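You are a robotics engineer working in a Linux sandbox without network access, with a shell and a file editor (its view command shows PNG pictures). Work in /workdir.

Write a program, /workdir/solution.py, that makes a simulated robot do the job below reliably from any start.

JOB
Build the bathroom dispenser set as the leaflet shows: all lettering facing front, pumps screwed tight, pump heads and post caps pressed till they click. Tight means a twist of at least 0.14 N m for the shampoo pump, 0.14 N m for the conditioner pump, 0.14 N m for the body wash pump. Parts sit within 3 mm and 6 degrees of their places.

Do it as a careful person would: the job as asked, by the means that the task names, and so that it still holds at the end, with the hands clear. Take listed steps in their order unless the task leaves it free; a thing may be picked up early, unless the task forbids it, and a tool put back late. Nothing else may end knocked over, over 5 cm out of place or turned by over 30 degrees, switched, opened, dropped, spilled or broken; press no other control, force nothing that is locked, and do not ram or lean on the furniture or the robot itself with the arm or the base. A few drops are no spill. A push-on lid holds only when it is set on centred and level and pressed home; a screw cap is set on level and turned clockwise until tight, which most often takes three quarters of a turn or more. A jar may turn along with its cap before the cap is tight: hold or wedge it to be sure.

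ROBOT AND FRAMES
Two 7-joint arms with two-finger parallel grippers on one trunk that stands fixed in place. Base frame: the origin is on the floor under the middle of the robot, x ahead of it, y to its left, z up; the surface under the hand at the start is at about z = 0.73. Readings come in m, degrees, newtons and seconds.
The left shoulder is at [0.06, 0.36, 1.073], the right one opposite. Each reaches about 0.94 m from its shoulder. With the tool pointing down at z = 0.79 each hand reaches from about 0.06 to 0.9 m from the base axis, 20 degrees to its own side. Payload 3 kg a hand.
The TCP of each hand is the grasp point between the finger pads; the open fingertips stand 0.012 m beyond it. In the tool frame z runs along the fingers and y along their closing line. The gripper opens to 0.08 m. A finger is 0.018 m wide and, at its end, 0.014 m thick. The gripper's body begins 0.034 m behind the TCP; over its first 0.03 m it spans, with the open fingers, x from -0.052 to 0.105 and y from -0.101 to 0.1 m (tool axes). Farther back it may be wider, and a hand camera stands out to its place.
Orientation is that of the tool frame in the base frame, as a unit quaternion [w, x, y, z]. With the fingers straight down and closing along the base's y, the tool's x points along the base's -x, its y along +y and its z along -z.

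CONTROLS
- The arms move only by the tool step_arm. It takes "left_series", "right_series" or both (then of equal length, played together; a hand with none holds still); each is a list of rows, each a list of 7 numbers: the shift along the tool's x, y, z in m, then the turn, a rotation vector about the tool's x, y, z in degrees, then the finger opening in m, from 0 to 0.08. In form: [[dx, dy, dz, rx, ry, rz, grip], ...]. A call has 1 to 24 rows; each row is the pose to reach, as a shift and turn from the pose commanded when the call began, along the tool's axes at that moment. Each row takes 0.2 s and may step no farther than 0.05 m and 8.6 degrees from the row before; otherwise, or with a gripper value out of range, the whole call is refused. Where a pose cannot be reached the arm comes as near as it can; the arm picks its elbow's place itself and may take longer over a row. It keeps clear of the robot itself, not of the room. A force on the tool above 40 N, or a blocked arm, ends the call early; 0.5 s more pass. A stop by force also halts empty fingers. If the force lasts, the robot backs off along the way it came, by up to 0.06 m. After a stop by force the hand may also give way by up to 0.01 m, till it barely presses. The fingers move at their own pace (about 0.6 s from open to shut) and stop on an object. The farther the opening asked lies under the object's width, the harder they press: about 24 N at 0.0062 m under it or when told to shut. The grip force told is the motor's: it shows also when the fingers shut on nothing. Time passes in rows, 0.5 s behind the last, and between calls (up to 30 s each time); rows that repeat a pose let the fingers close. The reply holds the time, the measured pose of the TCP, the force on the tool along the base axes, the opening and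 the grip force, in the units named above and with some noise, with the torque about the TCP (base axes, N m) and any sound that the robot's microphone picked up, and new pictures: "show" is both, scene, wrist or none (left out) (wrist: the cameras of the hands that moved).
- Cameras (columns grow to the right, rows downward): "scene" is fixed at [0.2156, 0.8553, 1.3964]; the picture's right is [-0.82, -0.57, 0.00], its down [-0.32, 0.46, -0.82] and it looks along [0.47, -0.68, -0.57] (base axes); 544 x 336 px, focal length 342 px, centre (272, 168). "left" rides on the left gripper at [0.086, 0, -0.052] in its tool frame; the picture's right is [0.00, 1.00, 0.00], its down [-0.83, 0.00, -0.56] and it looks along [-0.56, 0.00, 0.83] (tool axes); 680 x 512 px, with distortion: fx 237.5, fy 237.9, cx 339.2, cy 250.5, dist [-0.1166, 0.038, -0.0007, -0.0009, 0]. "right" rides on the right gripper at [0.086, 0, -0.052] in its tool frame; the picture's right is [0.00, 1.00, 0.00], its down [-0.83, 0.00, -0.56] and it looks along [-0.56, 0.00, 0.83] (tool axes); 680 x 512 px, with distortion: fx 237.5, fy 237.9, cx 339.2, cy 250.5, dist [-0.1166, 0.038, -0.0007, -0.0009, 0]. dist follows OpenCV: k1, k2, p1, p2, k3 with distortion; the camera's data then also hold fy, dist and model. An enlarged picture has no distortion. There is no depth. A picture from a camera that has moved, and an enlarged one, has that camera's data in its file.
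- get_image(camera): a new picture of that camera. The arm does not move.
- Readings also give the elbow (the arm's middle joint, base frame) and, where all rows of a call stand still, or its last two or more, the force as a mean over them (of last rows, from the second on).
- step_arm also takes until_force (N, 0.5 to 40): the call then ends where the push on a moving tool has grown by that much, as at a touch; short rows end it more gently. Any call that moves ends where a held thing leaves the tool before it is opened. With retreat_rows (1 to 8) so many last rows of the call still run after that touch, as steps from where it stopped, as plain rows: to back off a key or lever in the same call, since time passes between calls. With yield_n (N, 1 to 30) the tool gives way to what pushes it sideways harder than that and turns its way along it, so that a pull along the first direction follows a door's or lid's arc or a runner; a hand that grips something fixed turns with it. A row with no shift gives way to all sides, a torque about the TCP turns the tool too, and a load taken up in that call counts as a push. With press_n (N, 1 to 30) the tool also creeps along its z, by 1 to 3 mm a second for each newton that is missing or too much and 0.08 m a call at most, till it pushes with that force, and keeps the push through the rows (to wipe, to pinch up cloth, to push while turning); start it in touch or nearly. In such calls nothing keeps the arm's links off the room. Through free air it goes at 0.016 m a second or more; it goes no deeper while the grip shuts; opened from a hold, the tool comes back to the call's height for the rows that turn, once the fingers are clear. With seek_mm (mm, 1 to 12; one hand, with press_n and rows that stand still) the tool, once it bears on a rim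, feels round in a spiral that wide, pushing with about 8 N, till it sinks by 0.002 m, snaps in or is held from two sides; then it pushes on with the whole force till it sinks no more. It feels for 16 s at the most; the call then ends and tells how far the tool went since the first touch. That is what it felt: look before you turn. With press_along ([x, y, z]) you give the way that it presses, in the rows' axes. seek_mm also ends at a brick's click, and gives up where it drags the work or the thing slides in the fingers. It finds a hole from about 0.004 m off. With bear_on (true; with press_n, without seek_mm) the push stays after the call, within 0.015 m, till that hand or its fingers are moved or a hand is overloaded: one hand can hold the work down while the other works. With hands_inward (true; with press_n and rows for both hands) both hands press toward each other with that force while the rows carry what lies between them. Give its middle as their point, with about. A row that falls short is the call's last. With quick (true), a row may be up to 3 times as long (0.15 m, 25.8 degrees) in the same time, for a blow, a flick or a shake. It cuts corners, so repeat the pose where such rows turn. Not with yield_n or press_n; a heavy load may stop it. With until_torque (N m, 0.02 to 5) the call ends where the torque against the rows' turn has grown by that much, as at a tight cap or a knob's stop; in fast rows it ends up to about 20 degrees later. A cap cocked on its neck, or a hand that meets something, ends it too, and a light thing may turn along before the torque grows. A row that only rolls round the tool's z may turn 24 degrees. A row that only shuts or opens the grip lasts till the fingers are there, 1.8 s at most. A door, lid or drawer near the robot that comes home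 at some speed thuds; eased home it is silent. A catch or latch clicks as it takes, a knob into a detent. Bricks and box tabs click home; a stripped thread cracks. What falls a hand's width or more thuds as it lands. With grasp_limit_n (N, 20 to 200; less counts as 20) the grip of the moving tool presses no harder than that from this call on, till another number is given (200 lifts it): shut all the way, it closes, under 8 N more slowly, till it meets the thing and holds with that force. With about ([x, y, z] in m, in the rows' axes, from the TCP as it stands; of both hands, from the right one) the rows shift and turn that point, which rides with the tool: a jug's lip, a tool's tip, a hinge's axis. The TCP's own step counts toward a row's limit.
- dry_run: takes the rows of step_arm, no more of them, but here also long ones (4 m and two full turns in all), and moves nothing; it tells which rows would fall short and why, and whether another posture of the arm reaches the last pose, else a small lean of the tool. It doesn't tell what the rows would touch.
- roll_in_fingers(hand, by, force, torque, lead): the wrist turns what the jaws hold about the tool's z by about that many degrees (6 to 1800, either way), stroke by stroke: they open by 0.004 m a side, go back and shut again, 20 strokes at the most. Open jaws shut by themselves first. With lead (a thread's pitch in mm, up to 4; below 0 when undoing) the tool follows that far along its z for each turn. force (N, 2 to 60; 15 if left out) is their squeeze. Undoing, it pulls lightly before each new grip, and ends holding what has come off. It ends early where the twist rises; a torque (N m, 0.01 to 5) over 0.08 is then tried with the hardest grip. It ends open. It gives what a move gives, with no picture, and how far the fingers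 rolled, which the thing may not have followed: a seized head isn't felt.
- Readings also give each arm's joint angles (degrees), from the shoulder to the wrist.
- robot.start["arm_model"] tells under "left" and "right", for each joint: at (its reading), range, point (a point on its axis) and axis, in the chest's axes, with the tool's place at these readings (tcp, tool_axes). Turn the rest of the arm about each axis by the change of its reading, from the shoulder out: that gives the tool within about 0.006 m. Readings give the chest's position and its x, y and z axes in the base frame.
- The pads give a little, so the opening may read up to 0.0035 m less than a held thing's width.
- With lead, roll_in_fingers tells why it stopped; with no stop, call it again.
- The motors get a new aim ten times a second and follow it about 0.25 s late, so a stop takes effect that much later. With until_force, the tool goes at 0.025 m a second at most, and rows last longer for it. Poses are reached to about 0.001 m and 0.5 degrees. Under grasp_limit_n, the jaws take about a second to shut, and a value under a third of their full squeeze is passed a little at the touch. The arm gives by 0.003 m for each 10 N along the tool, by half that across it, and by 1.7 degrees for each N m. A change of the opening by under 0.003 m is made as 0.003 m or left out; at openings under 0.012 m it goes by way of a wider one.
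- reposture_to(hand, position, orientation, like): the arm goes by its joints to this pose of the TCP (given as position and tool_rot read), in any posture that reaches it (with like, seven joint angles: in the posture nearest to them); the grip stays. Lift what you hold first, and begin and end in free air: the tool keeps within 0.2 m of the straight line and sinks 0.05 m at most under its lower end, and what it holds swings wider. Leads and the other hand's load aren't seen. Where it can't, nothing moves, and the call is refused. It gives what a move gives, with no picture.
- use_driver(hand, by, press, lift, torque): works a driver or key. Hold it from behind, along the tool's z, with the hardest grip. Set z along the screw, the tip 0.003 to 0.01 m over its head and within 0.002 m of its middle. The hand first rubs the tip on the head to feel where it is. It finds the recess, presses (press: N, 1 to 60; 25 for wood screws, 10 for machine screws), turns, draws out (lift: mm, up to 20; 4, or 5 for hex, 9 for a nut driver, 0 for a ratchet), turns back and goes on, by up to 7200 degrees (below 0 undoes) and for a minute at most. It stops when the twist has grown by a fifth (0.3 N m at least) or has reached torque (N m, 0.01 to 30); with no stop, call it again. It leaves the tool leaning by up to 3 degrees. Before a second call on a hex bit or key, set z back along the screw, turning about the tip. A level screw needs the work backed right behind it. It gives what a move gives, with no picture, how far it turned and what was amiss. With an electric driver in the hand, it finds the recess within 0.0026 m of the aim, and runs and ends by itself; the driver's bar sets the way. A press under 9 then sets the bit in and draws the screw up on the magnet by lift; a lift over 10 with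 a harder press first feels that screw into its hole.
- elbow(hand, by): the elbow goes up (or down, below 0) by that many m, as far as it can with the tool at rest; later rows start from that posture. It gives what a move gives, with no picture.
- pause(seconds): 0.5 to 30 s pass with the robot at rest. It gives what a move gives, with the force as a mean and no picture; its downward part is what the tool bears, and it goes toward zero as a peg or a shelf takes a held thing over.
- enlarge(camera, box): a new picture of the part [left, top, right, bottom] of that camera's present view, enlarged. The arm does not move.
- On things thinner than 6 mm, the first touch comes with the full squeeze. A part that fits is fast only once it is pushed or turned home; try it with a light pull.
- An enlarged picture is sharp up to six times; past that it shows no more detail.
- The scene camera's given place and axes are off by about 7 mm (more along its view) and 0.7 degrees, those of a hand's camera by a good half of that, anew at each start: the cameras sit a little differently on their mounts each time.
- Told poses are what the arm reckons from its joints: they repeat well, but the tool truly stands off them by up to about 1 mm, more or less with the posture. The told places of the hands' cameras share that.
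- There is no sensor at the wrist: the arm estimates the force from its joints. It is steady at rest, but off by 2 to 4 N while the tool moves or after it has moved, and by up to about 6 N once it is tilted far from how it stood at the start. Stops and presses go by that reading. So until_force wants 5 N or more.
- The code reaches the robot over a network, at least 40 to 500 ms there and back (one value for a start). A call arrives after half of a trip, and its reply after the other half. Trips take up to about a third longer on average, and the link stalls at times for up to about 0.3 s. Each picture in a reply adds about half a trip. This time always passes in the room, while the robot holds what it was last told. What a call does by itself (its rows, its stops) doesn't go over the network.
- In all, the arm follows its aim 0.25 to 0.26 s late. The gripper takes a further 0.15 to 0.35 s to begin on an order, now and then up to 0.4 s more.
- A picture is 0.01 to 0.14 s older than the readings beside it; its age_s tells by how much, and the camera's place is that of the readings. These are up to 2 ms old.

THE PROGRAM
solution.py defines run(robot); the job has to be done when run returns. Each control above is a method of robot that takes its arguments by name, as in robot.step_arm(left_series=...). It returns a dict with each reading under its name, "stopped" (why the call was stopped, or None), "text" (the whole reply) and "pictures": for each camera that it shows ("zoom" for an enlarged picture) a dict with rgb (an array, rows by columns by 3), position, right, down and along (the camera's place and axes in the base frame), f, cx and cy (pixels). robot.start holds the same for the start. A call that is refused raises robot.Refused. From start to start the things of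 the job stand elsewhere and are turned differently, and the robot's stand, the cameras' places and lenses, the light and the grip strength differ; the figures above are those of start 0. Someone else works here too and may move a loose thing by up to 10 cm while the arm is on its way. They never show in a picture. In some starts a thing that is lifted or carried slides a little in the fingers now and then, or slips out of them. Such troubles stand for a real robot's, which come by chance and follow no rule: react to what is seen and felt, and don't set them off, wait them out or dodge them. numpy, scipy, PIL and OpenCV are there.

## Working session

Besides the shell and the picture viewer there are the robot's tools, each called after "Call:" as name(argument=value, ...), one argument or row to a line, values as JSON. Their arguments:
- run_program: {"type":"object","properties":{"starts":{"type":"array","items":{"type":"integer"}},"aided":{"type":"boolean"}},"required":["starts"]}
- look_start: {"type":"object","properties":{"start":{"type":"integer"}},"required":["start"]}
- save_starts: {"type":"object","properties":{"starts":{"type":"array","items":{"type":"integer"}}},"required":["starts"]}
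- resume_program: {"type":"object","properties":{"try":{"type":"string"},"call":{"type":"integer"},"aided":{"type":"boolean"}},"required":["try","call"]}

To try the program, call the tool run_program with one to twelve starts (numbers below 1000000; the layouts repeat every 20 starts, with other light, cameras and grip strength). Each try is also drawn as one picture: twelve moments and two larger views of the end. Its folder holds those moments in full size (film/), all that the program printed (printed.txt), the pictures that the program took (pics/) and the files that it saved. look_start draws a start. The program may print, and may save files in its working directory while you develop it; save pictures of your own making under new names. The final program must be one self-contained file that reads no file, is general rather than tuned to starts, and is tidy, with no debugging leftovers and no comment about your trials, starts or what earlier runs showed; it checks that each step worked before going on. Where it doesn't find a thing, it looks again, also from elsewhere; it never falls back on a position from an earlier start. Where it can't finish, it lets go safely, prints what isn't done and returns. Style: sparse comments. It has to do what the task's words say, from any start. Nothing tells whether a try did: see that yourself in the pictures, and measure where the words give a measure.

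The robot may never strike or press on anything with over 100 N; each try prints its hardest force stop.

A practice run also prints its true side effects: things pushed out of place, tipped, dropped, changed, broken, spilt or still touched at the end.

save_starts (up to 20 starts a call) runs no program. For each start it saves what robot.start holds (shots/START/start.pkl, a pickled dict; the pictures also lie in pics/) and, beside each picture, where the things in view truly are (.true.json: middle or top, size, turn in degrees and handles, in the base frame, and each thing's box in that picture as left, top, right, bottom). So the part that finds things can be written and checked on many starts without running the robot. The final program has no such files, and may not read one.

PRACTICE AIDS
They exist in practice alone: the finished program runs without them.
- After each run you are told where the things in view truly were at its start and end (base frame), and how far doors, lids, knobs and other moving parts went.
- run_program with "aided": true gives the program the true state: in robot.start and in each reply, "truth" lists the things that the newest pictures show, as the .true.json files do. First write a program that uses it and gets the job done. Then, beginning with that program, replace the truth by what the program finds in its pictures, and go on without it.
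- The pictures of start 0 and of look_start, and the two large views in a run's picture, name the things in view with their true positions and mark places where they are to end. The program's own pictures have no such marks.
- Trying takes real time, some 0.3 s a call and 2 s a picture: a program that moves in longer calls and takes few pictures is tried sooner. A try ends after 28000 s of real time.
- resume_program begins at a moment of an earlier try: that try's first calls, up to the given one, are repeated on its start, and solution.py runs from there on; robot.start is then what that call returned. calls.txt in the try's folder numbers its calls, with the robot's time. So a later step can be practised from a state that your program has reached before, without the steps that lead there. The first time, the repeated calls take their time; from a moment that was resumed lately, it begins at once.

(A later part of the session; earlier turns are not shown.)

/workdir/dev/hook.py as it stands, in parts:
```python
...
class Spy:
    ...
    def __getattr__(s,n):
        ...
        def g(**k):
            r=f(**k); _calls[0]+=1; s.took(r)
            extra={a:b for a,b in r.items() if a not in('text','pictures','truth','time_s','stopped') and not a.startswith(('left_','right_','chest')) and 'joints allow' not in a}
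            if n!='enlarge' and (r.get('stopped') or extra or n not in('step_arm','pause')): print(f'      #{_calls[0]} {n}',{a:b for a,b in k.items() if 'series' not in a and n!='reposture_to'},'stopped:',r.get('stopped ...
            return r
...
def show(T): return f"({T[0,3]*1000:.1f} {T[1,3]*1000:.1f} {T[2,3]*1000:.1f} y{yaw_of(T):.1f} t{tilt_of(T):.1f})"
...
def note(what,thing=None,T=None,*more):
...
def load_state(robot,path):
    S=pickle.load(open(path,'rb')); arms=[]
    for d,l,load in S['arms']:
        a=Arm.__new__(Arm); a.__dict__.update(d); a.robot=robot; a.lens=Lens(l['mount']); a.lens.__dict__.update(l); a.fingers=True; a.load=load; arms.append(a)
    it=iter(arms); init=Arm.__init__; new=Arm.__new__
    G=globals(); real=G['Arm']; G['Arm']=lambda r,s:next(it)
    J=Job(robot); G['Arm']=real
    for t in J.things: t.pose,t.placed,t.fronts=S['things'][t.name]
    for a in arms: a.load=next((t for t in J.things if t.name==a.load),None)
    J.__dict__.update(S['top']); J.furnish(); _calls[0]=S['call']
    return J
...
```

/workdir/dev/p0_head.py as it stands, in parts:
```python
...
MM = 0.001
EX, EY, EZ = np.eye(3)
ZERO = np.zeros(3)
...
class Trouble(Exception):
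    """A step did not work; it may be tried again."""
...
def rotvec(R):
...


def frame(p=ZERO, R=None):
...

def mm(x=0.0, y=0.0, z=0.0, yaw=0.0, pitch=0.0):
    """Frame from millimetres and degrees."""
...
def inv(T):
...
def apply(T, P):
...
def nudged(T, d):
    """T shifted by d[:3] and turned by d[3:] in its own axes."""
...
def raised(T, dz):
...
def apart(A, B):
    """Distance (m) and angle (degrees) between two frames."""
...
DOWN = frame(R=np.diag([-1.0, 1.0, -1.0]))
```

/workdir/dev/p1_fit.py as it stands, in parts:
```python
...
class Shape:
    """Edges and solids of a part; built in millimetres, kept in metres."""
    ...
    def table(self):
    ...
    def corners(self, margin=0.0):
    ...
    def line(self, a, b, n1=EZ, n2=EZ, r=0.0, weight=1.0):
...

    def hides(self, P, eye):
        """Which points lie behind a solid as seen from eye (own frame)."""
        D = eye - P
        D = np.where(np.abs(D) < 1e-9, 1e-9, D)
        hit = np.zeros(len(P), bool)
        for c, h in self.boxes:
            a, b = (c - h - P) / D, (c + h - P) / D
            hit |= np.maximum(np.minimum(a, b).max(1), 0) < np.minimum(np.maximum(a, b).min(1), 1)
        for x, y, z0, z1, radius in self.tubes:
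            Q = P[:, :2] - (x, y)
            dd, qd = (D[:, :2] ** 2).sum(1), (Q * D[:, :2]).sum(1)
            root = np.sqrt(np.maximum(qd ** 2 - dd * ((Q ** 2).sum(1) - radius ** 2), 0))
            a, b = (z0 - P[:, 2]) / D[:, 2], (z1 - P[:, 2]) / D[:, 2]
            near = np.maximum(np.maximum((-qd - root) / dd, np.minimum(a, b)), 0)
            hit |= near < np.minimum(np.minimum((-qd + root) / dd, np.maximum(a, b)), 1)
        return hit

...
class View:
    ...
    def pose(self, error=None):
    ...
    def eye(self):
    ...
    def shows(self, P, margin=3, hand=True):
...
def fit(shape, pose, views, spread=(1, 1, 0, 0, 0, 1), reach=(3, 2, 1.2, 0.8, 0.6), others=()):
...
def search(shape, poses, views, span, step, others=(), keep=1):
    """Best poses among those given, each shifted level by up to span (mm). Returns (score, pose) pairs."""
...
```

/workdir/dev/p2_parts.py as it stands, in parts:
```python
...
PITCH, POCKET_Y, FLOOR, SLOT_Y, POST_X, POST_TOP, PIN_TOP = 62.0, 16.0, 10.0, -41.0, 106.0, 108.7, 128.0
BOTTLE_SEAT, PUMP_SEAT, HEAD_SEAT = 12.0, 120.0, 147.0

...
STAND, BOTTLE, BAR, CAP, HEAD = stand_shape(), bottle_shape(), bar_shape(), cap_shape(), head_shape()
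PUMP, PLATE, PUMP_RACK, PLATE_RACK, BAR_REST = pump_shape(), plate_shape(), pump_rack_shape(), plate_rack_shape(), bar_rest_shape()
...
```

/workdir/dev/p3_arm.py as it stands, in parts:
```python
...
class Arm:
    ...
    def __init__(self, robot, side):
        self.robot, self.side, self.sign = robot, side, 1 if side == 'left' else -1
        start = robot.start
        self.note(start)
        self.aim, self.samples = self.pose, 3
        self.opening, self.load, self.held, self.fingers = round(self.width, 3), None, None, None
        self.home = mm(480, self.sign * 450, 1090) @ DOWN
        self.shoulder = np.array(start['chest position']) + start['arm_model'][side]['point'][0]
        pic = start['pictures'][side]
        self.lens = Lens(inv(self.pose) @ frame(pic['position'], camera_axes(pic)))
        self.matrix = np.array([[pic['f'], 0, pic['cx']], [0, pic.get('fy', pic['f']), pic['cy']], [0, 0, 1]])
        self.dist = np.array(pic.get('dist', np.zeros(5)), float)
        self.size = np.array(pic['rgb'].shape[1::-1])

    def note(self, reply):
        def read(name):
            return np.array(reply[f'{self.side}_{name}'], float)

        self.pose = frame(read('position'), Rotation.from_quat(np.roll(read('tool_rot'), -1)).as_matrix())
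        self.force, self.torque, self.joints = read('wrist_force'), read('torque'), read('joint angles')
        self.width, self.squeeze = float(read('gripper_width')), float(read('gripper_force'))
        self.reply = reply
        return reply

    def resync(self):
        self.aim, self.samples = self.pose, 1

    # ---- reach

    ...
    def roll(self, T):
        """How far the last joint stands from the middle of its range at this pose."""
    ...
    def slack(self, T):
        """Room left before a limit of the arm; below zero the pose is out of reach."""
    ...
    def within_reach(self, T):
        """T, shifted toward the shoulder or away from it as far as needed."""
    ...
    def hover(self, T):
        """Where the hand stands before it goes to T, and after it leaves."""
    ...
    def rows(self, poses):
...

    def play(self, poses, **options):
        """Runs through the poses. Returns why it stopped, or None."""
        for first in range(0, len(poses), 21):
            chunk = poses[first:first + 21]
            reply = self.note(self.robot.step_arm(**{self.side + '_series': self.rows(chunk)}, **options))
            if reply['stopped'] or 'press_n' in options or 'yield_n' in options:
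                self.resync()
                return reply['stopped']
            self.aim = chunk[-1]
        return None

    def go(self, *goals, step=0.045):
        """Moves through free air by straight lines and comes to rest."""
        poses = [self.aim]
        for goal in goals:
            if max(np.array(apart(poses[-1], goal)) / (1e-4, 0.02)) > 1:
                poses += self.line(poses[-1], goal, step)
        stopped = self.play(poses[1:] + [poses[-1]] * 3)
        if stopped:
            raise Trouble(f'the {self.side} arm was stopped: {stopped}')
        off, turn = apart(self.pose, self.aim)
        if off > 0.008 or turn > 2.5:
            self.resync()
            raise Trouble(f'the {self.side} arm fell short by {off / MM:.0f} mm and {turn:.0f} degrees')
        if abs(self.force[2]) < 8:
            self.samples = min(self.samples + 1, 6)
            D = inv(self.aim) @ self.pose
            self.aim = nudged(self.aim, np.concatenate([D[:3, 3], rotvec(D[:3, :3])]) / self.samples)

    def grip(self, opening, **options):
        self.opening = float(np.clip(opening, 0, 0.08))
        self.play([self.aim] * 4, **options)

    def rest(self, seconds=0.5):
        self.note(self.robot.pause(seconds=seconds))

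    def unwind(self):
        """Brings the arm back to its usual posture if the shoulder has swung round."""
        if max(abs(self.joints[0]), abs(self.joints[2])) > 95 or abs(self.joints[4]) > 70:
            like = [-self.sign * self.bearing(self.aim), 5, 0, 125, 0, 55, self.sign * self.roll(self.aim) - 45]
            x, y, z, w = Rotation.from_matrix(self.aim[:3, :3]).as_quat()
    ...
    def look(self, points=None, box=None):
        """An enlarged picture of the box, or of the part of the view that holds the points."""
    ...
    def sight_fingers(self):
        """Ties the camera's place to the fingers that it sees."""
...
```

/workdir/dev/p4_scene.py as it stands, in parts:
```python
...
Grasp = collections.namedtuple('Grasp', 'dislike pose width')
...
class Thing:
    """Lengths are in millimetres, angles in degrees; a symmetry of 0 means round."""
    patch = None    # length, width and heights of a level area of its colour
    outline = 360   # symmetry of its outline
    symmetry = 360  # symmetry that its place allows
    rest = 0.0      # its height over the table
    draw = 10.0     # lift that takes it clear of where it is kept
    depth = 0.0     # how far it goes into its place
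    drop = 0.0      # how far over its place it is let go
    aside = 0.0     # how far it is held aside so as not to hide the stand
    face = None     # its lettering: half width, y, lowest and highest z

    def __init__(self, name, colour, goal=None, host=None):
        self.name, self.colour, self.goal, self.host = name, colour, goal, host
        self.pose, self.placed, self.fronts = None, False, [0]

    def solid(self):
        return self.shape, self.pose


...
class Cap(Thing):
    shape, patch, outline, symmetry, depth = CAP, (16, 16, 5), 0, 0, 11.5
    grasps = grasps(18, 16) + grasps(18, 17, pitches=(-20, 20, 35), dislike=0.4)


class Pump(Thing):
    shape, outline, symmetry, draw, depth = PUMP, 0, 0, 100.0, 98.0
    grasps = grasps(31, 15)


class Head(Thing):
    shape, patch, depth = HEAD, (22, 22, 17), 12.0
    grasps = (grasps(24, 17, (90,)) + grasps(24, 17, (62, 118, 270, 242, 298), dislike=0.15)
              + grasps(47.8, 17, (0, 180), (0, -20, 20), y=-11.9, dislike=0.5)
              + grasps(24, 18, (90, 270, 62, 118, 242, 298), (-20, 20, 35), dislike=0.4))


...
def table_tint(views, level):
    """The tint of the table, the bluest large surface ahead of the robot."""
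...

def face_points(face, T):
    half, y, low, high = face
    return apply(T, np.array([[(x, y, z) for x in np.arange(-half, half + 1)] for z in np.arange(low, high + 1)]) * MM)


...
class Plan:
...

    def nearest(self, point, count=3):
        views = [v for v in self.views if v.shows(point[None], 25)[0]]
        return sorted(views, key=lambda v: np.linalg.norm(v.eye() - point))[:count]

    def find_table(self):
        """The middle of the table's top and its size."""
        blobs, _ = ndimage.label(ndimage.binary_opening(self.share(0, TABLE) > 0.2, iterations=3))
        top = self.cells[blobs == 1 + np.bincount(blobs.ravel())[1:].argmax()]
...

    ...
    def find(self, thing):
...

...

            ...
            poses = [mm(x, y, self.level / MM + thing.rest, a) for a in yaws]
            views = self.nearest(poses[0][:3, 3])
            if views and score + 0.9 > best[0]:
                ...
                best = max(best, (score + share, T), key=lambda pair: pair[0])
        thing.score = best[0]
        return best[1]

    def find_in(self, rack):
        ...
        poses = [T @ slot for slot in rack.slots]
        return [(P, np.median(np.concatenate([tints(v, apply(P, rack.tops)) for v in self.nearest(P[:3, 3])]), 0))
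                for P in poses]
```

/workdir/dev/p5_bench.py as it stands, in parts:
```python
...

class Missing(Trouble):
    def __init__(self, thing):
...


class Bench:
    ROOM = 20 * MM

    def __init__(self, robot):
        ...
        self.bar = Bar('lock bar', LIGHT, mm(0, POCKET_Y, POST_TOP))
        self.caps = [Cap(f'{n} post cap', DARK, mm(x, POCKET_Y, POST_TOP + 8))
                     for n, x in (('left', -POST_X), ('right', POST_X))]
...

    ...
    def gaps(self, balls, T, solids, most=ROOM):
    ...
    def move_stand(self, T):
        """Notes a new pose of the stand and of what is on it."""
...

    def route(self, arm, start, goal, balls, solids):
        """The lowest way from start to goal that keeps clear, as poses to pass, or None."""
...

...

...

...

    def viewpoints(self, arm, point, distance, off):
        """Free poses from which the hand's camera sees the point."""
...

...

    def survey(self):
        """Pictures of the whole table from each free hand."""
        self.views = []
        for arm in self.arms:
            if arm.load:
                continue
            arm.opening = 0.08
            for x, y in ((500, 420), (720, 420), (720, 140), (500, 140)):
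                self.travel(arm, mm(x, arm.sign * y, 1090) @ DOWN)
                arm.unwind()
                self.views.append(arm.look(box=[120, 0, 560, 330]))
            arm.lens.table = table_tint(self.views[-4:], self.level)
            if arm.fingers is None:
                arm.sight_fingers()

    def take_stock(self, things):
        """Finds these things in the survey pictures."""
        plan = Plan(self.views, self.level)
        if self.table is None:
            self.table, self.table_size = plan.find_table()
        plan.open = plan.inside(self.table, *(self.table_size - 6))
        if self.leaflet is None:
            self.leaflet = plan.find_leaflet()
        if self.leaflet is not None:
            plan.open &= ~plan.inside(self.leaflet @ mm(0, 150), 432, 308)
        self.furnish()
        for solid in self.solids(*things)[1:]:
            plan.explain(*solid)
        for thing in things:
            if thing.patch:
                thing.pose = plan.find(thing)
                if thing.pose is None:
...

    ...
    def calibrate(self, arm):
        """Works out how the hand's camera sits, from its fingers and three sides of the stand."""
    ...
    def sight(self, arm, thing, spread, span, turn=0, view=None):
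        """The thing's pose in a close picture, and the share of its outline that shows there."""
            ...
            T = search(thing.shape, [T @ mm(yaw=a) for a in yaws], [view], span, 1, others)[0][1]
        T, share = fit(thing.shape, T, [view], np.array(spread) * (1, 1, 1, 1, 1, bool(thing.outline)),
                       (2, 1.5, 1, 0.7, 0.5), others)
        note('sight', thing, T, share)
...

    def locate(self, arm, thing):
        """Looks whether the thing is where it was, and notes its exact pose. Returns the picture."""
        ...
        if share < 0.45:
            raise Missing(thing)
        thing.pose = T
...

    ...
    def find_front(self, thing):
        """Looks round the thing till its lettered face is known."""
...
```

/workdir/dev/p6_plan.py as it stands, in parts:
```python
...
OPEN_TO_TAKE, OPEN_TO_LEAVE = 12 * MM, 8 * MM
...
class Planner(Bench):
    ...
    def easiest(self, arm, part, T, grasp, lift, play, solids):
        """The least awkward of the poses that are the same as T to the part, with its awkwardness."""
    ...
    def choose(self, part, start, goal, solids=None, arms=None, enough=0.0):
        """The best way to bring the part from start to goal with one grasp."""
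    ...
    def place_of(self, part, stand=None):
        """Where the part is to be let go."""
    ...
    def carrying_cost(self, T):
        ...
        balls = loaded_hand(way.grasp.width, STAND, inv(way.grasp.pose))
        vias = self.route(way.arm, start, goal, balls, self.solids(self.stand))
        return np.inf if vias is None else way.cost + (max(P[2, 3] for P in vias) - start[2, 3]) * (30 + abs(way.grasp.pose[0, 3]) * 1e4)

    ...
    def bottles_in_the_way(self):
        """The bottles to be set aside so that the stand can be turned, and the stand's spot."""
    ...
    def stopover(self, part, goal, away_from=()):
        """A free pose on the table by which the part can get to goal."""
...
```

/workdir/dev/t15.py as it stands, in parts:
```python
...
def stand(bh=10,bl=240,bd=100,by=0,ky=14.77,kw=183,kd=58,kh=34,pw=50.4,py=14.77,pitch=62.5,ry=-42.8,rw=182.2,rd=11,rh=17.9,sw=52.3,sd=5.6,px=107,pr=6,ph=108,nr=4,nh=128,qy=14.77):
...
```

Call:
resume_program(
  try="018_start19",
  call=293,
  aided=true,
)

```text
start 19: the program ran to its end; ended at 672 s after 130 calls; force stops 0; side effects: dispensers shampoo pump is still touched; picture: runs/019_start19/film.png
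truly, at the start (base frame, m): dispenser stand middle [0.607, 0.03, 0.794], turned -83.0 degrees; shampoo bottle middle [0.682, 0.203, 0.791], turned 95.0 degrees; shampoo name plate middle [0.522, 0.322, 0.748], turned -101.0 degrees; conditioner bottle middle [0.762, 0.486, 0.791], turned 155.0 degrees; conditioner name plate middle [0.506, 0.242, 0.748], turned -101.0 degrees; body wash bottle middle [0.735, 0.02, 0.791], turned -139.0 degrees; body wash name plate middle [0.538, 0.403, 0.748], turned -101.0 degrees; lock bar middle [0.614, 0.376, 0.746], turned -82.0 degrees; shampoo pump middle [0.746, -0.178, 0.806], turned -101.0 degrees; shampoo pump head middle [0.618, -0.349, 0.74], turned -133.0 degrees; conditioner pump middle [0.735, -0.235, 0.806], turned -101.0 degrees; conditioner pump head middle [0.537, -0.175, 0.74], turned -98.0 degrees; body wash pump middle [0.725, -0.292, 0.806], turned -101.0 degrees; body wash pump head middle [0.494, -0.248, 0.74], turned -94.0 degrees; post cap middle [0.503, -0.089, 0.739], turned -101.0 degrees; post cap middle [0.546, -0.127, 0.739], turned -123.0 degrees
truly, at the end (base frame, m): dispenser stand middle [0.607, 0.03, 0.794], turned -83.0 degrees; shampoo bottle middle [0.615, 0.094, 0.803], turned -85.0 degrees; shampoo name plate middle [0.522, 0.322, 0.748], turned -101.0 degrees; conditioner bottle middle [0.623, 0.032, 0.803], turned -83.0 degrees; conditioner name plate middle [0.506, 0.242, 0.748], turned -101.0 degrees; body wash bottle middle [0.631, -0.029, 0.803], turned -83.0 degrees; body wash name plate middle [0.538, 0.403, 0.748], turned -101.0 degrees; lock bar middle [0.623, 0.033, 0.843], turned -83.0 degrees; shampoo pump middle [0.615, 0.094, 0.828], turned -65.0 degrees; shampoo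 pump head middle [0.618, -0.349, 0.74], turned -133.0 degrees; conditioner pump middle [0.735, -0.235, 0.806], turned -101.0 degrees; conditioner pump head middle [0.537, -0.175, 0.74], turned -98.0 degrees; body wash pump middle [0.725, -0.292, 0.806], turned -101.0 degrees; body wash pump head middle [0.494, -0.248, 0.74], turned -94.0 degrees; post cap middle [0.636, -0.073, 0.857], turned -104.0 degrees; post cap middle [0.61, 0.137, 0.857], turned -120.0 degrees
0.804, -85.0), (' pump', 0.828, -65.0)]
52 aim -180.8 pose -180.4 z 863.2 0.17 [ 1.2 -1.9 -0.9] -10.2 [('stand', 0.794, -83.0), ('ottle', 0.804, -85.0), (' pump', 0.828, -65.0)]
53 aim -182.8 pose -182.1 z 863.2 0.08 [ 0.6 -1.2 -0.7] -8.6 [('stand', 0.794, -83.0), ('ottle', 0.804, -85.0), (' pump', 0.828, -65.0)]
54 aim -184.8 pose -183.5 z 863.1 0.49 [ 0.7 -0.1 -0.4] -7.3 [('stand', 0.794, -83.0), ('ottle', 0.804, -85.0), (' pump', 0.828, -65.0)]
55 aim -186.8 pose -185.6 z 863.1 0.72 [ 2.4 -2.3 -0.3] -5.4 [('stand', 0.794, -83.0), ('ottle', 0.804, -85.0), (' pump', 0.828, -65.0)]
56 aim -188.8 pose -187.5 z 863.2 0.6 [ 2.  -0.7 -1. ] -3.8 [('stand', 0.794, -83.0), ('ottle', 0.804, -85.0), (' pump', 0.828, -65.0)]
57 aim -190.8 pose -189.7 z 863.1 0.68 [ 0.9 -1.1 -0.2] -1.6 [('stand', 0.794, -83.0), ('ottle', 0.804, -85.0), (' pump', 0.828, -65.0)]
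58 aim -192.8 pose -191.8 z 863.2 0.59 [ 1.2 -2.7 -1.3] 0.4 [('stand', 0.794, -83.0), ('ottle', 0.804, -85.0), (' pump', 0.828, -65.0)]
59 aim -194.8 pose -193.7 z 863.2 0.46 [ 0.8 -1.3 -0.8] 2.0 [('stand', 0.794, -83.0), ('ottle', 0.804, -85.0), (' pump', 0.828, -65.0)]
60 aim -196.8 pose -195.9 z 863.1 0.52 [ 0.8  0.5 -1.2] 4.1 [('stand', 0.794, -83.0), ('ottle', 0.803, -85.0), (' pump', 0.828, -65.0)]
61 aim -198.8 pose -198.1 z 863.1 0.37 [ 1.  -0.8 -2.2] 6.2 [('stand', 0.794, -83.0), ('ottle', 0.803, -85.0), (' pump', 0.828, -65.0)]
62 aim -200.8 pose -200.0 z 863.1 0.48 [ 0.8 -0.7 -1. ] 7.8 [('stand', 0.794, -83.0), ('ottle', 0.803, -85.0), (' pump', 0.828, -65.0)]
63 aim -202.8 pose -201.7 z 863.1 0.32 [ 1.8  0.5 -1.2] 9.5 [('stand', 0.794, -83.0), ('ottle', 0.803, -85.0), (' pump', 0.828, -65.0)]
64 aim -204.8 pose -203.9 z 863.1 0.32 [ 0.1  0.9 -1.5] 11.4 [('stand', 0.794, -83.0), ('ottle', 0.803, -85.0), (' pump', 0.828, -65.0)]
65 aim -206.8 pose -206.3 z 863.0 0.41 [ 1.1 -1.2 -0.8] 13.7 [('stand', 0.794, -83.0), ('ottle', 0.803, -85.0), (' pump', 0.828, -65.0)]
66 aim -208.8 pose -208.4 z 863.0 0.26 [ 0.8 -0.7 -1.3] 15.5 [('stand', 0.794, -83.0), ('ottle', 0.803, -85.0), (' pump', 0.828, -65.0)]
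67 aim -210.8 pose -210.5 z 863.0 0.15 [-0.6 -1.2 -1.4] 17.4 [('stand', 0.794, -83.0), ('ottle', 0.803, -85.0), (' pump', 0.828, -65.0)]
68 aim -212.8 pose -212.3 z 863.0 0.16 [-0.2 -1.  -0.1] 18.5 [('stand', 0.794, -83.0), ('ottle', 0.803, -85.0), (' pump', 0.828, -65.0)]
69 aim -214.8 pose -213.7 z 863.0 0.54 [-0.4 -0.1 -0.1] 19.9 [('stand', 0.794, -83.0), ('ottle', 0.803, -85.0), (' pump', 0.828, -65.0)]
```

```bash
cd /workdir; cut -c1-200 runs/019_start19/printed.txt | head -50
```

```text
(615.8 93.1 886.6 y109.4 t179.8) (615.3 93.2 886.2 y109.4 t179.8)
(614.9 93.8 886.5 y44.0 t179.9) (614.8 93.5 886.0 y44.2 t179.9)
(614.6 93.4 862.9 y44.0 t180.0) (614.8 93.3 862.8 y44.2 t179.9) (614.8 93.3 865.8 y109.4 t179.8)
0 aim -4.8 pose -4.5 z 863.0 -0.1 [ 1.5  0.2 -0.6] -171.0 [('stand', 0.794, -83.0), ('ottle', 0.803, -84.0), (' pump', 0.829, 78.0)]
1 aim -9.8 pose -9.7 z 862.9 -0.08 [ 1.1 -0.4 -1.4] -166.2 
2 aim -14.8 pose -14.6 z 862.9 -0.07 [ 0.  -1.4  0.6] -161.8 
3 aim -19.8 pose -19.8 z 862.8 -0.19 [ 1.2 -1.1  0.4] -156.9 
4 aim -24.8 pose -24.9 z 862.9 -0.11 [ 1.5 -1.1  0.7] -152.1 [('stand', 0.794, -83.0), ('ottle', 0.803, -84.0), (' pump', 0.829, 57.0)]
5 aim -29.8 pose -29.8 z 862.7 -0.24 [ 0.1 -0.4 -0.8] -147.7 
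6 aim -34.8 pose -34.6 z 862.7 0.09 [ 0.5 -1.  -1.7] -143.1 
7 aim -39.8 pose -39.8 z 862.7 -0.2 [-0.4 -0.1 -1.1] -138.5 
8 aim -44.8 pose -45.0 z 862.7 0.05 [-0.3 -0.8 -0.2] -133.5 [('stand', 0.794, -83.0), ('ottle', 0.803, -84.0), (' pump', 0.828, 37.0)]
9 aim -49.8 pose -49.9 z 862.6 0.12 [-0.1 -1.1  0.3] -129.0 
10 aim -54.8 pose -54.8 z 862.7 -0.24 [ 0.8  0.6 -0.9] -125.5 
11 aim -59.8 pose -59.9 z 862.6 -0.15 [ 0.9 -1.2 -0.4] -120.8 
12 aim -64.8 pose -64.8 z 863.3 0.03 [ 0.2 -0.8 -0.8] -116.2 [('stand', 0.794, -83.0), ('ottle', 0.804, -84.0), (' pump', 0.829, 17.0)]
13 aim -69.8 pose -69.8 z 862.8 -0.01 [ 0.1 -0.4  0. ] -111.6 
14 aim -74.8 pose -74.8 z 862.6 0.0 [-0.5 -0.6 -0.7] -107.1 
15 aim -79.8 pose -79.8 z 862.7 -0.17 [-1.  -1.  -0.7] -102.5 
16 aim -84.8 pose -84.6 z 862.6 0.02 [ 1.9 -0.6 -1.2] -97.9 [('stand', 0.794, -83.0), ('ottle', 0.803, -84.0), (' pump', 0.828, -2.0)]
17 aim -89.8 pose -89.9 z 862.7 -0.06 [ 0.3 -1.  -1.4] -93.1 
18 aim -94.8 pose -94.9 z 862.5 -0.19 [ 0.3 -0.3 -0.7] -88.6 
19 aim -99.8 pose -99.8 z 862.8 -0.16 [-0.2 -1.2 -0.6] -83.9 
20 aim -104.8 pose -104.8 z 862.5 -0.11 [-0.1  0.2 -0.9] -79.3 [('stand', 0.794, -83.0), ('ottle', 0.803, -84.0), (' pump', 0.828, -23.0)]
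21 aim -109.8 pose -109.8 z 862.8 -0.08 [-0.1 -0.2 -0.6] -74.6 
22 aim -114.8 pose -114.7 z 863.0 0.03 [-0.6 -0.4 -1. ] -70.3 
23 aim -119.8 pose -119.5 z 862.6 -0.25 [ 0.3 -0.1 -1.7] -65.8 
24 aim -124.8 pose -124.6 z 862.9 -0.15 [ 0.  -1.5 -0.3] -61.1 [('stand', 0.794, -83.0), ('ottle', 0.804, -84.0), (' pump', 0.829, -42.0)]
25 aim -126.8 pose -126.6 z 862.7 0.04 [ 0.6 -0.5  0.2] -59.3 [('stand', 0.794, -83.0), ('ottle', 0.804, -85.0), (' pump', 0.828, -45.0)]
26 aim -128.8 pose -128.8 z 862.6 0.09 [ 1.  -0.3 -1.2] -57.3 [('stand', 0.794, -83.0), ('ottle', 0.804, -85.0), (' pump', 0.828, -47.0)]
27 aim -130.8 pose -130.6 z 862.6 0.0 [ 0.5  0.  -1. ] -55.6 [('stand', 0.794, -83.0), ('ottle', 0.804, -85.0), (' pump', 0.828, -48.0)]
28 aim -132.8 pose -132.5 z 862.8 0.08 [-0.2  0.  -0.7] -53.8 [('stand', 0.794, -83.0), ('ottle', 0.804, -85.0), (' pump', 0.828, -50.0)]
29 aim -134.8 pose -134.5 z 862.9 0.09 [ 0.2  0.8 -1.3] -52.0 [('stand', 0.794, -83.0), ('ottle', 0.804, -85.0), (' pump', 0.829, -52.0)]
30 aim -136.8 pose -136.4 z 863.1 0.1 [ 1.1 -0.1 -1.9] -50.1 [('stand', 0.794, -83.0), ('ottle', 0.804, -85.0), (' pump', 0.829, -54.0)]
31 aim -138.8 pose -138.4 z 863.2 0.11 [ 0.8 -0.2 -1.6] -48.3 [('stand', 0.794, -83.0), ('ottle', 0.804, -85.0), (' pump', 0.829, -56.0)]
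32 aim -140.8 pose -140.1 z 863.1 0.11 [ 1.5  0.  -1.1] -46.8 [('stand', 0.794, -83.0), ('ottle', 0.804, -85.0), (' pump', 0.829, -58.0)]
33 aim -142.8 pose -142.2 z 863.1 0.21 [ 0.9 -2.5 -2.4] -44.7 [('stand', 0.794, -83.0), ('ottle', 0.804, -85.0), (' pump', 0.829, -60.0)]
34 aim -144.8 pose -144.3 z 863.1 0.06 [ 0.6 -0.7 -0.8] -43.0 [('stand', 0.794, -83.0), ('ottle', 0.804, -85.0), (' pump', 0.829, -62.0)]
35 aim -146.8 pose -146.3 z 863.1 0.04 [ 0.6  0.2 -0.4] -41.0 [('stand', 0.794, -83.0), ('ottle', 0.804, -85.0), (' pump', 0.829, -64.0)]
36 aim -148.8 pose -148.1 z 863.1 0.33 [ 1.1  0.  -0.9] -39.4 [('stand', 0.794, -83.0), ('ottle', 0.804, -85.0), (' pump', 0.829, -65.0)]
37 aim -150.8 pose -150.6 z 863.2 0.08 [ 3.2  0.3 -0.7] -37.7 [('stand', 0.794, -83.0), ('ottle', 0.804, -85.0), (' pump', 0.829, -65.0)]
38 aim -152.8 pose -152.3 z 863.2 0.44 [ 1.3 -0.8  0.2] -36.3 [('stand', 0.794, -83.0), ('ottle', 0.804, -85.0), (' pump', 0.829, -65.0)]
39 aim -154.8 pose -153.7 z 863.3 0.44 [ 2.   1.4 -0.7] -34.9 [('stand', 0.794, -83.0), ('ottle', 0.804, -85.0), (' pump', 0.829, -65.0)]
40 aim -156.8 pose -155.6 z 863.5 0.7 [ 1.8  0.2 -1. ] -33.1 [('stand', 0.794, -83.0), ('ottle', 0.804, -85.0), (' pump', 0.829, -65.0)]
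41 aim -158.8 pose -157.4 z 863.6 0.71 [ 3.4  2.3 -0.5] -31.6 [('stand', 0.794, -83.0), ('ottle', 0.804, -85.0), (' pump', 0.829, -65.0)]
42 aim -160.8 pose -159.7 z 863.6 0.69 [ 0.8 -0.2 -0.5] -29.3 [('stand', 0.794, -83.0), ('ottle', 0.804, -85.0), (' pump', 0.829, -65.0)]
43 aim -162.8 pose -161.8 z 863.6 0.64 [ 1.3  0.4 -0.6] -27.4 [('stand', 0.794, -83.0), ('ottle', 0.804, -85.0), (' pump', 0.829, -65.0)]
44 aim -164.8 pose -163.8 z 863.5 0.6 [ 0.1 -0.8 -1.5] -25.5 [('stand', 0.794, -83.0), ('ottle', 0.804, -85.0), (' pump', 0.829, -65.0)]
45 aim -166.8 pose -165.7 z 863.5 0.59 [ 0.5 -0.8 -0.9] -23.7 [('stand', 0.794, -83.0), ('ottle', 0.804, -85.0), (' pump', 0.829, -65.0)]
46 aim -168.8 pose -167.8 z 863.5 0.54 [ 1.9  0.6 -0.9] -21.9 [('stand', 0.794, -83.0), ('ottle', 0.804, -85.0), (' pump', 0.828, -65.0)]
```

```bash
cd /workdir/dev; git add -A >/dev/null 2>&1; git commit -qm "before job rewrite" ; python - <<'EOF'
import re
def sub(f,a,b,n=1):
    s=open(f).read(); assert s.count(a)>=1,(f,a); open(f,'w').write(s.replace(a,b,n))
sub('p2_parts.py','BOTTLE_SEAT, PUMP_SEAT, HEAD_SEAT = 12.0, 120.0, 147.0','BOTTLE_SEAT, CAP_SEAT, PUMP_SEAT, HEAD_SEAT, LEAD = 12.0, 116.3, 121.0, 146.5, 3.0')
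sub('p5_bench.py','mm(x, POCKET_Y, POST_TOP + 8))','mm(x, POCKET_Y, CAP_SEAT))')
# merged shapes
sub('p1_fit.py','''    def hides(self, P, eye):''','''    def include(self, other, p):
        """Takes in another shape, shifted by p (m)."""
        self.rows += [np.concatenate([row[:3] + p, row[3:]]) for row in other.rows[::max(1, round(self.step / other.step))]]
        self.boxes += [(c + p, h) for c, h in other.boxes]
        self.tubes += [tube + (p[0], p[1], p[2], p[2], 0) for tube in other.tubes]
        return self

    def hides(self, P, eye):''')
# arm
sub('p3_arm.py','''        self.aim, self.samples = self.pose, 1

''','''        self.aim, self.samples = self.pose, 0

''')
sub('p3_arm.py','''        self.reply = reply
        return reply
''','''        self.sounds += reply.get('heard', '')
        return reply
''')
sub('p3_arm.py','''        start = robot.start
        self.note(start)
''','''        start, self.sounds = robot.start, ''
        self.note(start)
''')
s=open('p3_arm.py').read()
a=s.index('    def play(self'); b=s.index('    def grip(self')
s=s[:a]+'''    def play(self, poses, **options):
        """Runs through the poses. Returns why it stopped, or None."""
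        for first in range(0, len(poses), 21):
            chunk, width = poses[first:first + 21], self.width
            stopped = self.note(self.robot.step_arm(**{self.side + '_series': self.rows(chunk)}, **options))['stopped']
            self.aim = chunk[-1]
            if stopped:
                self.resync()
            if self.load and (self.width < width - 6 * MM or self.squeeze < 4):
                part, self.load = self.load, None
                raise Trouble(f'the {part.name} slipped out of the fingers')
            if stopped:
                return stopped
        return None

    def path(self, goals, step, eased=True):
        poses = [self.aim]
        for goal in goals:
            if max(np.array(apart(poses[-1], goal)) / (1e-4, 0.02)) > 1:
                poses += self.line(poses[-1], goal, step, eased)
        return poses[1:] + [poses[-1]] * 3

    def go(self, *goals, step=0.045):
        """Moves through free air by straight lines and comes to rest."""
        stopped = self.play(self.path(goals, step))
        if stopped:
            raise Trouble(f'the {self.side} arm was stopped: {stopped}')
        off, turn = apart(self.pose, self.aim)
        if off > 0.008 or turn > 2.5:
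            self.resync()
            raise Trouble(f'the {self.side} arm fell short by {off / MM:.0f} mm and {turn:.0f} degrees')
        if abs(self.force[2]) < 8:
            self.samples = min(self.samples + 1, 6)
            D = inv(self.aim) @ self.pose
            self.aim = nudged(self.aim, np.concatenate([D[:3, 3], rotvec(D[:3, :3])]) / self.samples)

    def feel(self, *goals, step=0.005, force=8):
        """Moves slowly. Returns whether a touch has stopped it."""
        stopped = self.play(self.path(goals, step, eased=False), until_force=force)
        note('felt', None, None, f'{apart(self.pose, goals[-1])[0] / MM:.1f} left', np.round(self.force, 1))
        return bool(stopped)

'''+s[b:]
open('p3_arm.py','w').write(s)

s=open('p5_bench.py').read()
a=s.index('class Missing'); b=s.index('class Bench')
s=s[:a]+s[b:]
s=s.replace("raise Missing(thing)","raise Trouble(f'the {thing.name} is not where it was')")
a=s.index('    def route(self'); b=s.index('    def viewpoints')
s=s[:a]+'''    def ceiling(self):
        """A height over all loose things, wherever they may have been moved."""
        return max([self.level + 0.14] + [apply(T, shape.corners())[:, 2].max() for shape, T in self.solids()[len(self.fixtures):]]) + 0.012

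    def route(self, arm, start, goal, balls, solids, floor):
        """The lowest way from start to goal that keeps clear and crosses above floor, as poses to pass, or None.
        The last three are its way down from that height."""
        ends = [(self.gaps(balls, T, solids) - 1.5 * MM, T[:2, 3]) for T in (start, goal)]
        widening = 0.15 * (np.arange(len(solids)) > 0)

        def clear(T):
            needs = [gaps + widening * np.linalg.norm(T[:2, 3] - place) for gaps, place in ends]
            return (self.gaps(balls, T, solids) >= np.minimum(np.minimum(*needs), 0.75 * self.ROOM)).all()

        def above_floor(T):
            return raised(T, max(0, floor - apply(T, balls[:, :3])[:, 2].min()))

        for lift, out in itertools.product(np.arange(0, 0.3, 0.02), (0, 0.08)):
            a, d = start @ frame(-EZ * out), goal @ frame(-EZ * out)
            b, c = (raised(T, max(above_floor(a)[2, 3], above_floor(d)[2, 3]) + lift - T[2, 3]) for T in (a, d))
            pivots = (c[:3, 3], b[:3, 3], (b + c)[:3, 3] / 2 - 0.05 * EX) if apart(b, c)[1] > 20 else ()
            for turn in [[]] + [[frame(p, b[:3, :3]), frame(p, c[:3, :3])] for p in pivots]:
                vias = [arm.within_reach(T) for T in (a, b, *turn, c, above_floor(d), d)] + [goal]
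                path = [T for p, q in zip([start] + vias, vias) for T in arm.line(p, q, 0.02, eased=False)]
                if all(arm.slack(T) > 0 for T in turn) and all(clear(T) for T in path[::-4] + path):
                    return vias
        return None

    def move(self, arm, goal, low=False):
        """Goes to goal over the top of all loose things, and feels its way down among them."""
        vias = self.route(arm, arm.aim, goal, arm.balls(), self.solids(), 0.0 if low else self.ceiling())
        if vias is None:
            raise Trouble(f'no clear way for the {arm.side} arm')
        if vias[-3][2, 3] - goal[2, 3] < 0.01:
            return arm.go(*vias)
        arm.go(*vias[:-2])
        if arm.feel(*vias[-2:], step=0.012, force=10):
            raise Trouble(f'the {arm.side} hand met something on its way down')

    def travel(self, arm, goal):
        for other in self.arms:
            if other is not arm and apart(other.aim, other.home)[0] > 0.01:
                self.move(other, other.home)
        self.move(arm, goal)

'''+s[b:]
a=s.index('    def survey(self'); b=s.index('    def take_stock')
s=s[:a]+'''    def survey(self):
        """Pictures of the table from each free hand."""
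        free = [arm for arm in self.arms if not arm.load]
        stops = [(500, 420), (720, 420), (720, 140), (500, 140)] + [(500, -100), (650, -100)] * (len(free) == 1)
        self.views = []
        for arm in free:
            arm.opening = 0.08
            for x, y in stops:
                self.travel(arm, mm(x, arm.sign * y, 1090) @ DOWN)
                arm.unwind()
                self.views.append(arm.look(box=[120, 0, 560, 330]))
            if arm.fingers is None:
                arm.lens.table = table_tint(self.views[-4:], self.level)
                arm.sight_fingers()

    def find_stand(self):
        """Finds the stand, with what is on it, in the survey pictures near where it was."""
        whole, T = Shape(3).include(STAND, ZERO), self.stand.pose
        for part in self.parts:
            if part.placed:
                whole.include(part.shape, part.goal[:3, 3])
        views = nearest(self.views, T[:3, 3], 4)
        for span, turn, step in ((8, 4, 2), (115, 60, 4)):
            guesses = search(whole, [T @ mm(yaw=a) for a in range(-turn, turn + 1, step)], views, span, step, keep=3)
            found, share = max((fit(whole, G, views, reach=(4, 3, 2, 1.5)) for _, G in guesses), key=lambda pair: pair[1])
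            note('found', self.stand, found, share)
            if share > 0.5:
                return self.move_stand(found)
        raise Trouble('the stand was not found')

'''+s[b:]
open('p5_bench.py','w').write(s)

s=open('p4_scene.py').read()
a=s.index('    def nearest(self'); b=s.index('    def find_table')
s=s[:a]+s[b:]
s=s.replace('self.nearest(poses[0][:3, 3])','nearest(self.views, poses[0][:3, 3])').replace('self.nearest(P[:3, 3])','nearest(self.views, P[:3, 3])')
s=s.replace('''def face_points(face, T):''','''def nearest(views, point, count=3):
    showing = [view for view in views if view.shows(point[None], 25)[0]]
    return sorted(showing, key=lambda view: np.linalg.norm(view.eye() - point))[:count]


def face_points(face, T):''')
s=s.replace("        thing.score = best[0]\n","")
s=s.replace('''    drop = 0.0 ''','''    proud = 0.0     # how far over its place it rests till it is pressed or screwed
    drop = 0.0 ''')
s=s.replace("shape, patch, outline, symmetry, depth = CAP, (16, 16, 5), 0, 0, 11.5","shape, patch, outline, symmetry, depth, proud = CAP, (16, 16, 5), 0, 0, 11.5, 1.5")
s=s.replace("shape, outline, symmetry, draw, depth = PUMP, 0, 0, 100.0, 98.0","shape, outline, symmetry, draw, depth, proud = PUMP, 0, 0, 100.0, 97.0, 6.0")
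s=s.replace("shape, patch, depth = HEAD, (22, 22, 17), 12.0","shape, patch, depth, proud = HEAD, (22, 22, 17), 11.5, 6.0")
open('p4_scene.py','w').write(s)
sub('p6_plan.py',"self.solids(self.stand))\n","self.solids(self.stand), 0.0)\n")
EOF
cat > p7_job.py <<'EOF'


# ---------------------------------------------------------------- the job

class Job(Planner):

    # ---- taking and leaving

    def pick(self, part, goal):
        """Takes the part up with a grasp that suits goal. Returns the arm."""
        way = self.choose(part, part.pose, goal)
        if way.arm is None:
            raise Trouble(f'the {part.name} is out of reach')
        arm, part.pose = way.arm, way.start
        note('pick', part, part.pose, arm.side, way.cost, show(way.grasp.pose), round(arm.roll(part.pose @ way.grasp.pose)))
        arm.opening = way.grasp.width + OPEN_TO_TAKE
        self.travel(arm, arm.hover(part.pose @ way.grasp.pose))
        self.locate(arm, part)
        tool = part.pose @ way.grasp.pose
        if arm.feel(tool @ frame(-0.025 * EZ), tool):
            raise Trouble(f'the fingers met something on the way to the {part.name}')
        arm.grip(0)
        note('gripped', None, None, arm.width * 1000, arm.squeeze)
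        if not -0.004 < arm.width - way.grasp.width < 0.002:
            raise Trouble(f'the {part.name} was not gripped')
        arm.load, arm.held = part, inv(arm.pose) @ part.pose
        arm.go(raised(arm.aim, part.draw * MM))
        return arm

    def let_go(self, arm):
        part, arm.load = arm.load, None
        part.pose = arm.pose @ arm.held
        arm.grip(arm.width + OPEN_TO_LEAVE + MM)

    def check_hold(self, arm):
        """Looks how the part lies in the fingers."""
        part, T = arm.load, arm.pose @ arm.held
        view, others = arm.look(apply(T, part.shape.corners(0.006))), self.solids()[1:]
        spread = np.array([2e-3, 2e-3, 2e-3, 0.02, 0.02, 0.03 * bool(part.outline)])
        found, share = fit(part.shape, T, [view], spread, CLOSE, others)
        if share < 0.6:
            slid = [arm.pose @ mm(z=z, pitch=pitch) @ arm.held for z in range(-4, 15, 2) for pitch in range(-15, 16, 3)]
            fits = [fit(part.shape, G, [view], spread, CLOSE, others) for _, G in search(part.shape, slid, [view], 8, 1, others, 4)]
            found, share = max(fits + [(found, share)], key=lambda pair: pair[1])
        note('sight', part, found, share, 'hold', show(inv(T) @ found))
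        if share < 0.4:
            raise Trouble(f'the {part.name} does not lie in the fingers as it should')
        arm.held = inv(arm.pose) @ found

    def leaving_pose(self, arm, goal):
        """Of the poses that are the same as goal to the held part, the best one to leave it in."""
        part = arm.load
        grasp = Grasp(0, inv(arm.held), arm.width)
        cost, T = self.easiest(arm, part, goal, grasp, part.depth + 12, OPEN_TO_LEAVE, self.solids())
        return T if np.isfinite(cost) else None

    def shift(self, part, goal):
        """Sets the part down elsewhere on the table."""
        arm = self.pick(part, goal)
        goal = self.leaving_pose(arm, goal)
        self.move(arm, raised(goal, 0.015) @ inv(arm.held), low=True)
        arm.go(goal @ inv(arm.held), step=0.01)
        self.let_go(arm)
        arm.go(arm.hover(arm.aim))
        part.pose = goal
        self.locate(arm, part)

    def set_up_stand(self):
        aside, spot = self.bottles_in_the_way()
        for bottle in aside:
            self.find_front(bottle)
            self.shift(bottle, self.stopover(bottle, spot @ bottle.goal, (spot, self.stand.pose)))
        if spot is not self.stand.pose:
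            self.shift(self.stand, spot)

    # ---- putting a part in

    def check_stand(self, arm, part):
        """Looks where the stand is, and the part that takes this one."""
        view = arm.look(apply(self.stand.pose, STAND.corners(0.002)))
        for span in (0, 8):
            T, share = self.sight(arm, self.stand, (2e-3, 2e-3, 1e-3, 0, 0, 0.01), span, span // 2, view)
            if share > 0.6:
                break
        else:
            raise Trouble('the stand is not where it was')
        self.move_stand(T)
        if part.host:
            T, share = self.sight(arm, part.host, (1e-3, 1e-3, 0, 0, 0, 0), 0)
            if share < 0.4:
                raise Trouble(f'the {part.host.name} is not where it was')
            part.host.pose = T

    def insert(self, arm, part, offset):
        """Brings the held part over its place, looks and lowers it. Returns whether it went in."""
        goal = self.leaving_pose(arm, self.place_of(part))
        if goal is None:
            raise Trouble(f'the {part.name} cannot be put in as it is held')
        spin, over = inv(self.place_of(part)) @ goal, raised(goal, (part.depth + 14) * MM) @ inv(arm.held)
        balls, solids = arm.balls(), self.solids()
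        beside = [arm.within_reach(frame(self.stand.pose[:3, :3] @ (0, way * part.aside * MM, up)) @ over)
                  for up in (0.0, 0.04, 0.09) for way in (-1, 1)]
        free = [T for T in beside if part.aside and self.gaps(balls, T, solids).min() > 0.012]
        self.travel(arm, (free + [over])[0])
        self.check_hold(arm)
        self.check_stand(arm, part)
        seat = self.place_of(part) @ mm(*offset, part.proud) @ spin @ inv(arm.held)
        over = raised(seat, (part.depth - part.proud + 14) * MM)
        if free:
            self.move(arm, over, low=True)
        arm.feel(raised(over, -0.008), raised(seat, -MM * bool(part.proud)))
        if arm.pose[2, 3] - seat[2, 3] < min(2.5, 0.6 * (part.depth - part.drop)) * MM:
            return True
        arm.go(over)
        return False

    def press(self, arm):
        """Pushes down till it clicks. Returns whether it did."""
        for _ in range(9):
            if 'snap' in arm.sounds or arm.force[2] > 30:
                break
            arm.play([raised(arm.aim, -3 * MM)] * 3)
            note('pressed', None, None, f'{arm.pose[2, 3] / MM:.1f}', np.round(arm.force, 1), arm.sounds)
        arm.play([arm.pose] * 4)
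        return 'snap' in arm.sounds

    def twist(self, arm):
        """The torque that a small clockwise turn meets."""
        torques = []
        for step in (5, 2, 2):
            arm.play([arm.aim @ mm(z=step * LEAD / 360, yaw=step)] * 3)
            torques.append(arm.torque[2])
        note('twist', None, None, np.round(torques, 2), f'{arm.pose[2, 3] / MM:.1f}', np.round(arm.force, 1))
        return np.mean(torques)

    def free_turn(self, arm, T, way):
        """How far the hand can turn from T: clockwise for way 1, back for -1."""
        solids = self.solids(*self.pumps)
        for angle in range(8, 320, 8):
            P = T @ mm(yaw=way * angle)
            if abs(arm.roll(T) - way * angle) > 146 or self.gaps(arm.balls(), P, solids).min() < MM:
                return angle - 8
        return 312

    def regrip(self, arm, T):
        """Lets go of the collar and takes it anew at T, with the hand turned back."""
        arm.grip(arm.width + 7 * MM)
        back = raised(T, 0.016) @ mm(yaw=-self.free_turn(arm, raised(T, 0.016), -1))
        arm.go(raised(arm.aim, 0.016), back, raised(back, -0.016))
        arm.grip(0)

    def screw(self, arm, part):
        """Turns the pump till it resists twice in a new grip. Returns whether it did."""
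        arm.go(raised(arm.aim, -2 * MM))
        arm.load, part.pose = None, arm.pose @ arm.held
        loose, tight, turned = None, 0, 0
        for _ in range(12):
            room = self.free_turn(arm, arm.aim, 1)
            if room > 20:
                torque = self.twist(arm)
                loose = min(torque, 0.05) if loose is None else loose
                tight = tight + 1 if torque - loose > 0.24 else 0
                if tight == 2:
                    break
            if room > 20 and not tight:
                start = arm.aim
                arm.play([start @ mm(z=a * LEAD / 360, yaw=a) for a in range(8, room - 8, 8)], until_torque=0.4)
                turned += 9 + arm.roll(start) - arm.roll(arm.aim)
                note('turned', None, None, turned, f'{arm.pose[2, 3] / MM:.1f}', np.round(arm.force, 1))
            sunk = min(turned * LEAD / 360, part.proud) * MM
            self.regrip(arm, frame(raised(part.pose, -sunk)[:3, 3] + 0.015 * EZ, arm.aim[:3, :3]))
        arm.load = part
        return tight == 2

    def confirm(self, arm, part):
        """Looks whether the part sits in its place."""
        part.pose = self.place_of(part) @ mm(z=-part.drop)
        T, share = self.sight(arm, part, (2e-3, 2e-3, 2e-3, 0, 0, 0.05), 0)
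        D = inv(self.stand.pose @ part.goal) @ T
        note('placed', part, D, share)
        part.placed = True

    def install(self, part):
        arm = next((arm for arm in self.arms if arm.load is part), None)
        if arm is None:
            self.find_front(part)
            if part.patch and self.choose(part, part.pose, self.place_of(part)).cost > 2:
                self.shift(part, self.stopover(part, self.place_of(part)))
            arm = self.pick(part, self.place_of(part))
        arm.sounds = ''
        if not any(self.insert(arm, part, offset) for offset in ((0, 0), (0, 0), (0, 0.7), (0, -0.7), (0.7, 0), (-0.7, 0))):
            raise Trouble(f'the {part.name} did not go in')
        fast = self.screw(arm, part) if isinstance(part, Pump) else not part.proud or self.press(arm)
        note('fast', part, None, fast)
        self.let_go(arm)
        arm.go(arm.hover(arm.aim))
        self.confirm(arm, part)

    # ---- the whole

    def recover(self):
        """Backs off and looks over the table anew."""
        for arm in self.arms:
            if apart(arm.aim, arm.home)[0] > 0.01:
                if not arm.load and arm.squeeze > 4:
                    arm.grip(arm.width + OPEN_TO_LEAVE)
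                arm.go(arm.hover(arm.aim))
        self.survey()
        self.find_stand()
        if not any(arm.load for arm in self.arms):
            self.take_stock([part for part in self.things if part in self.parts and part.patch and not part.placed])

    def build(self):
        self.survey()
        self.take_stock([self.pump_rack, self.stand])
        for arm in self.arms[::-1]:
            self.calibrate(arm)
        self.take_stock([t for t in self.things if t is not self.stand])
        self.set_up_stand()
        self.assemble()

    def assemble(self):
        for part in self.parts:
            for attempt in range(3):
                if not part.placed:
                    try:
                        self.install(part)
                    except Trouble as trouble:
                        print('TROUBLE', trouble)
                        if attempt == 2:
                            raise
                        self.recover()
        for arm in self.arms:
            self.travel(arm, arm.home)
EOF
python - <<'EOF'
def sub(f,a,b,n=1):
    s=open(f).read(); assert s.count(a)>=1,(f,a); open(f,'w').write(s.replace(a,b,n))
sub('p5_bench.py','''        T, share = fit(thing.shape, T, [view], np.array(spread) * (1, 1, 1, 1, 1, bool(thing.outline)),
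                       (2, 1.5, 1, 0.7, 0.5), others)''','''        T, share = fit(thing.shape, T, [view], np.array(spread) * (1, 1, 1, 1, 1, bool(thing.outline)), CLOSE, others)''')
sub('p5_bench.py','class Bench:','CLOSE = (2, 1.5, 1, 0.7, 0.5)\n\n\nclass Bench:')
sub('hook.py',"a.fingers=True;","a.fingers=True; a.sounds='';")
sub('hook.py',"if n!='enlarge' and","extra={a:b for a,b in extra.items() if not a.startswith('stopped')}\n            if n!='enlarge' and")
sub('hook.py',"r.get('stopped'),extra)","str(r.get('stopped')).split('; the commanded')[0].replace('the force on the tool changed by as much as was asked','touch'),extra)")
EOF
./b.sh 015 169
```

```text
1682 ../solution.pybash: git: command not found
```

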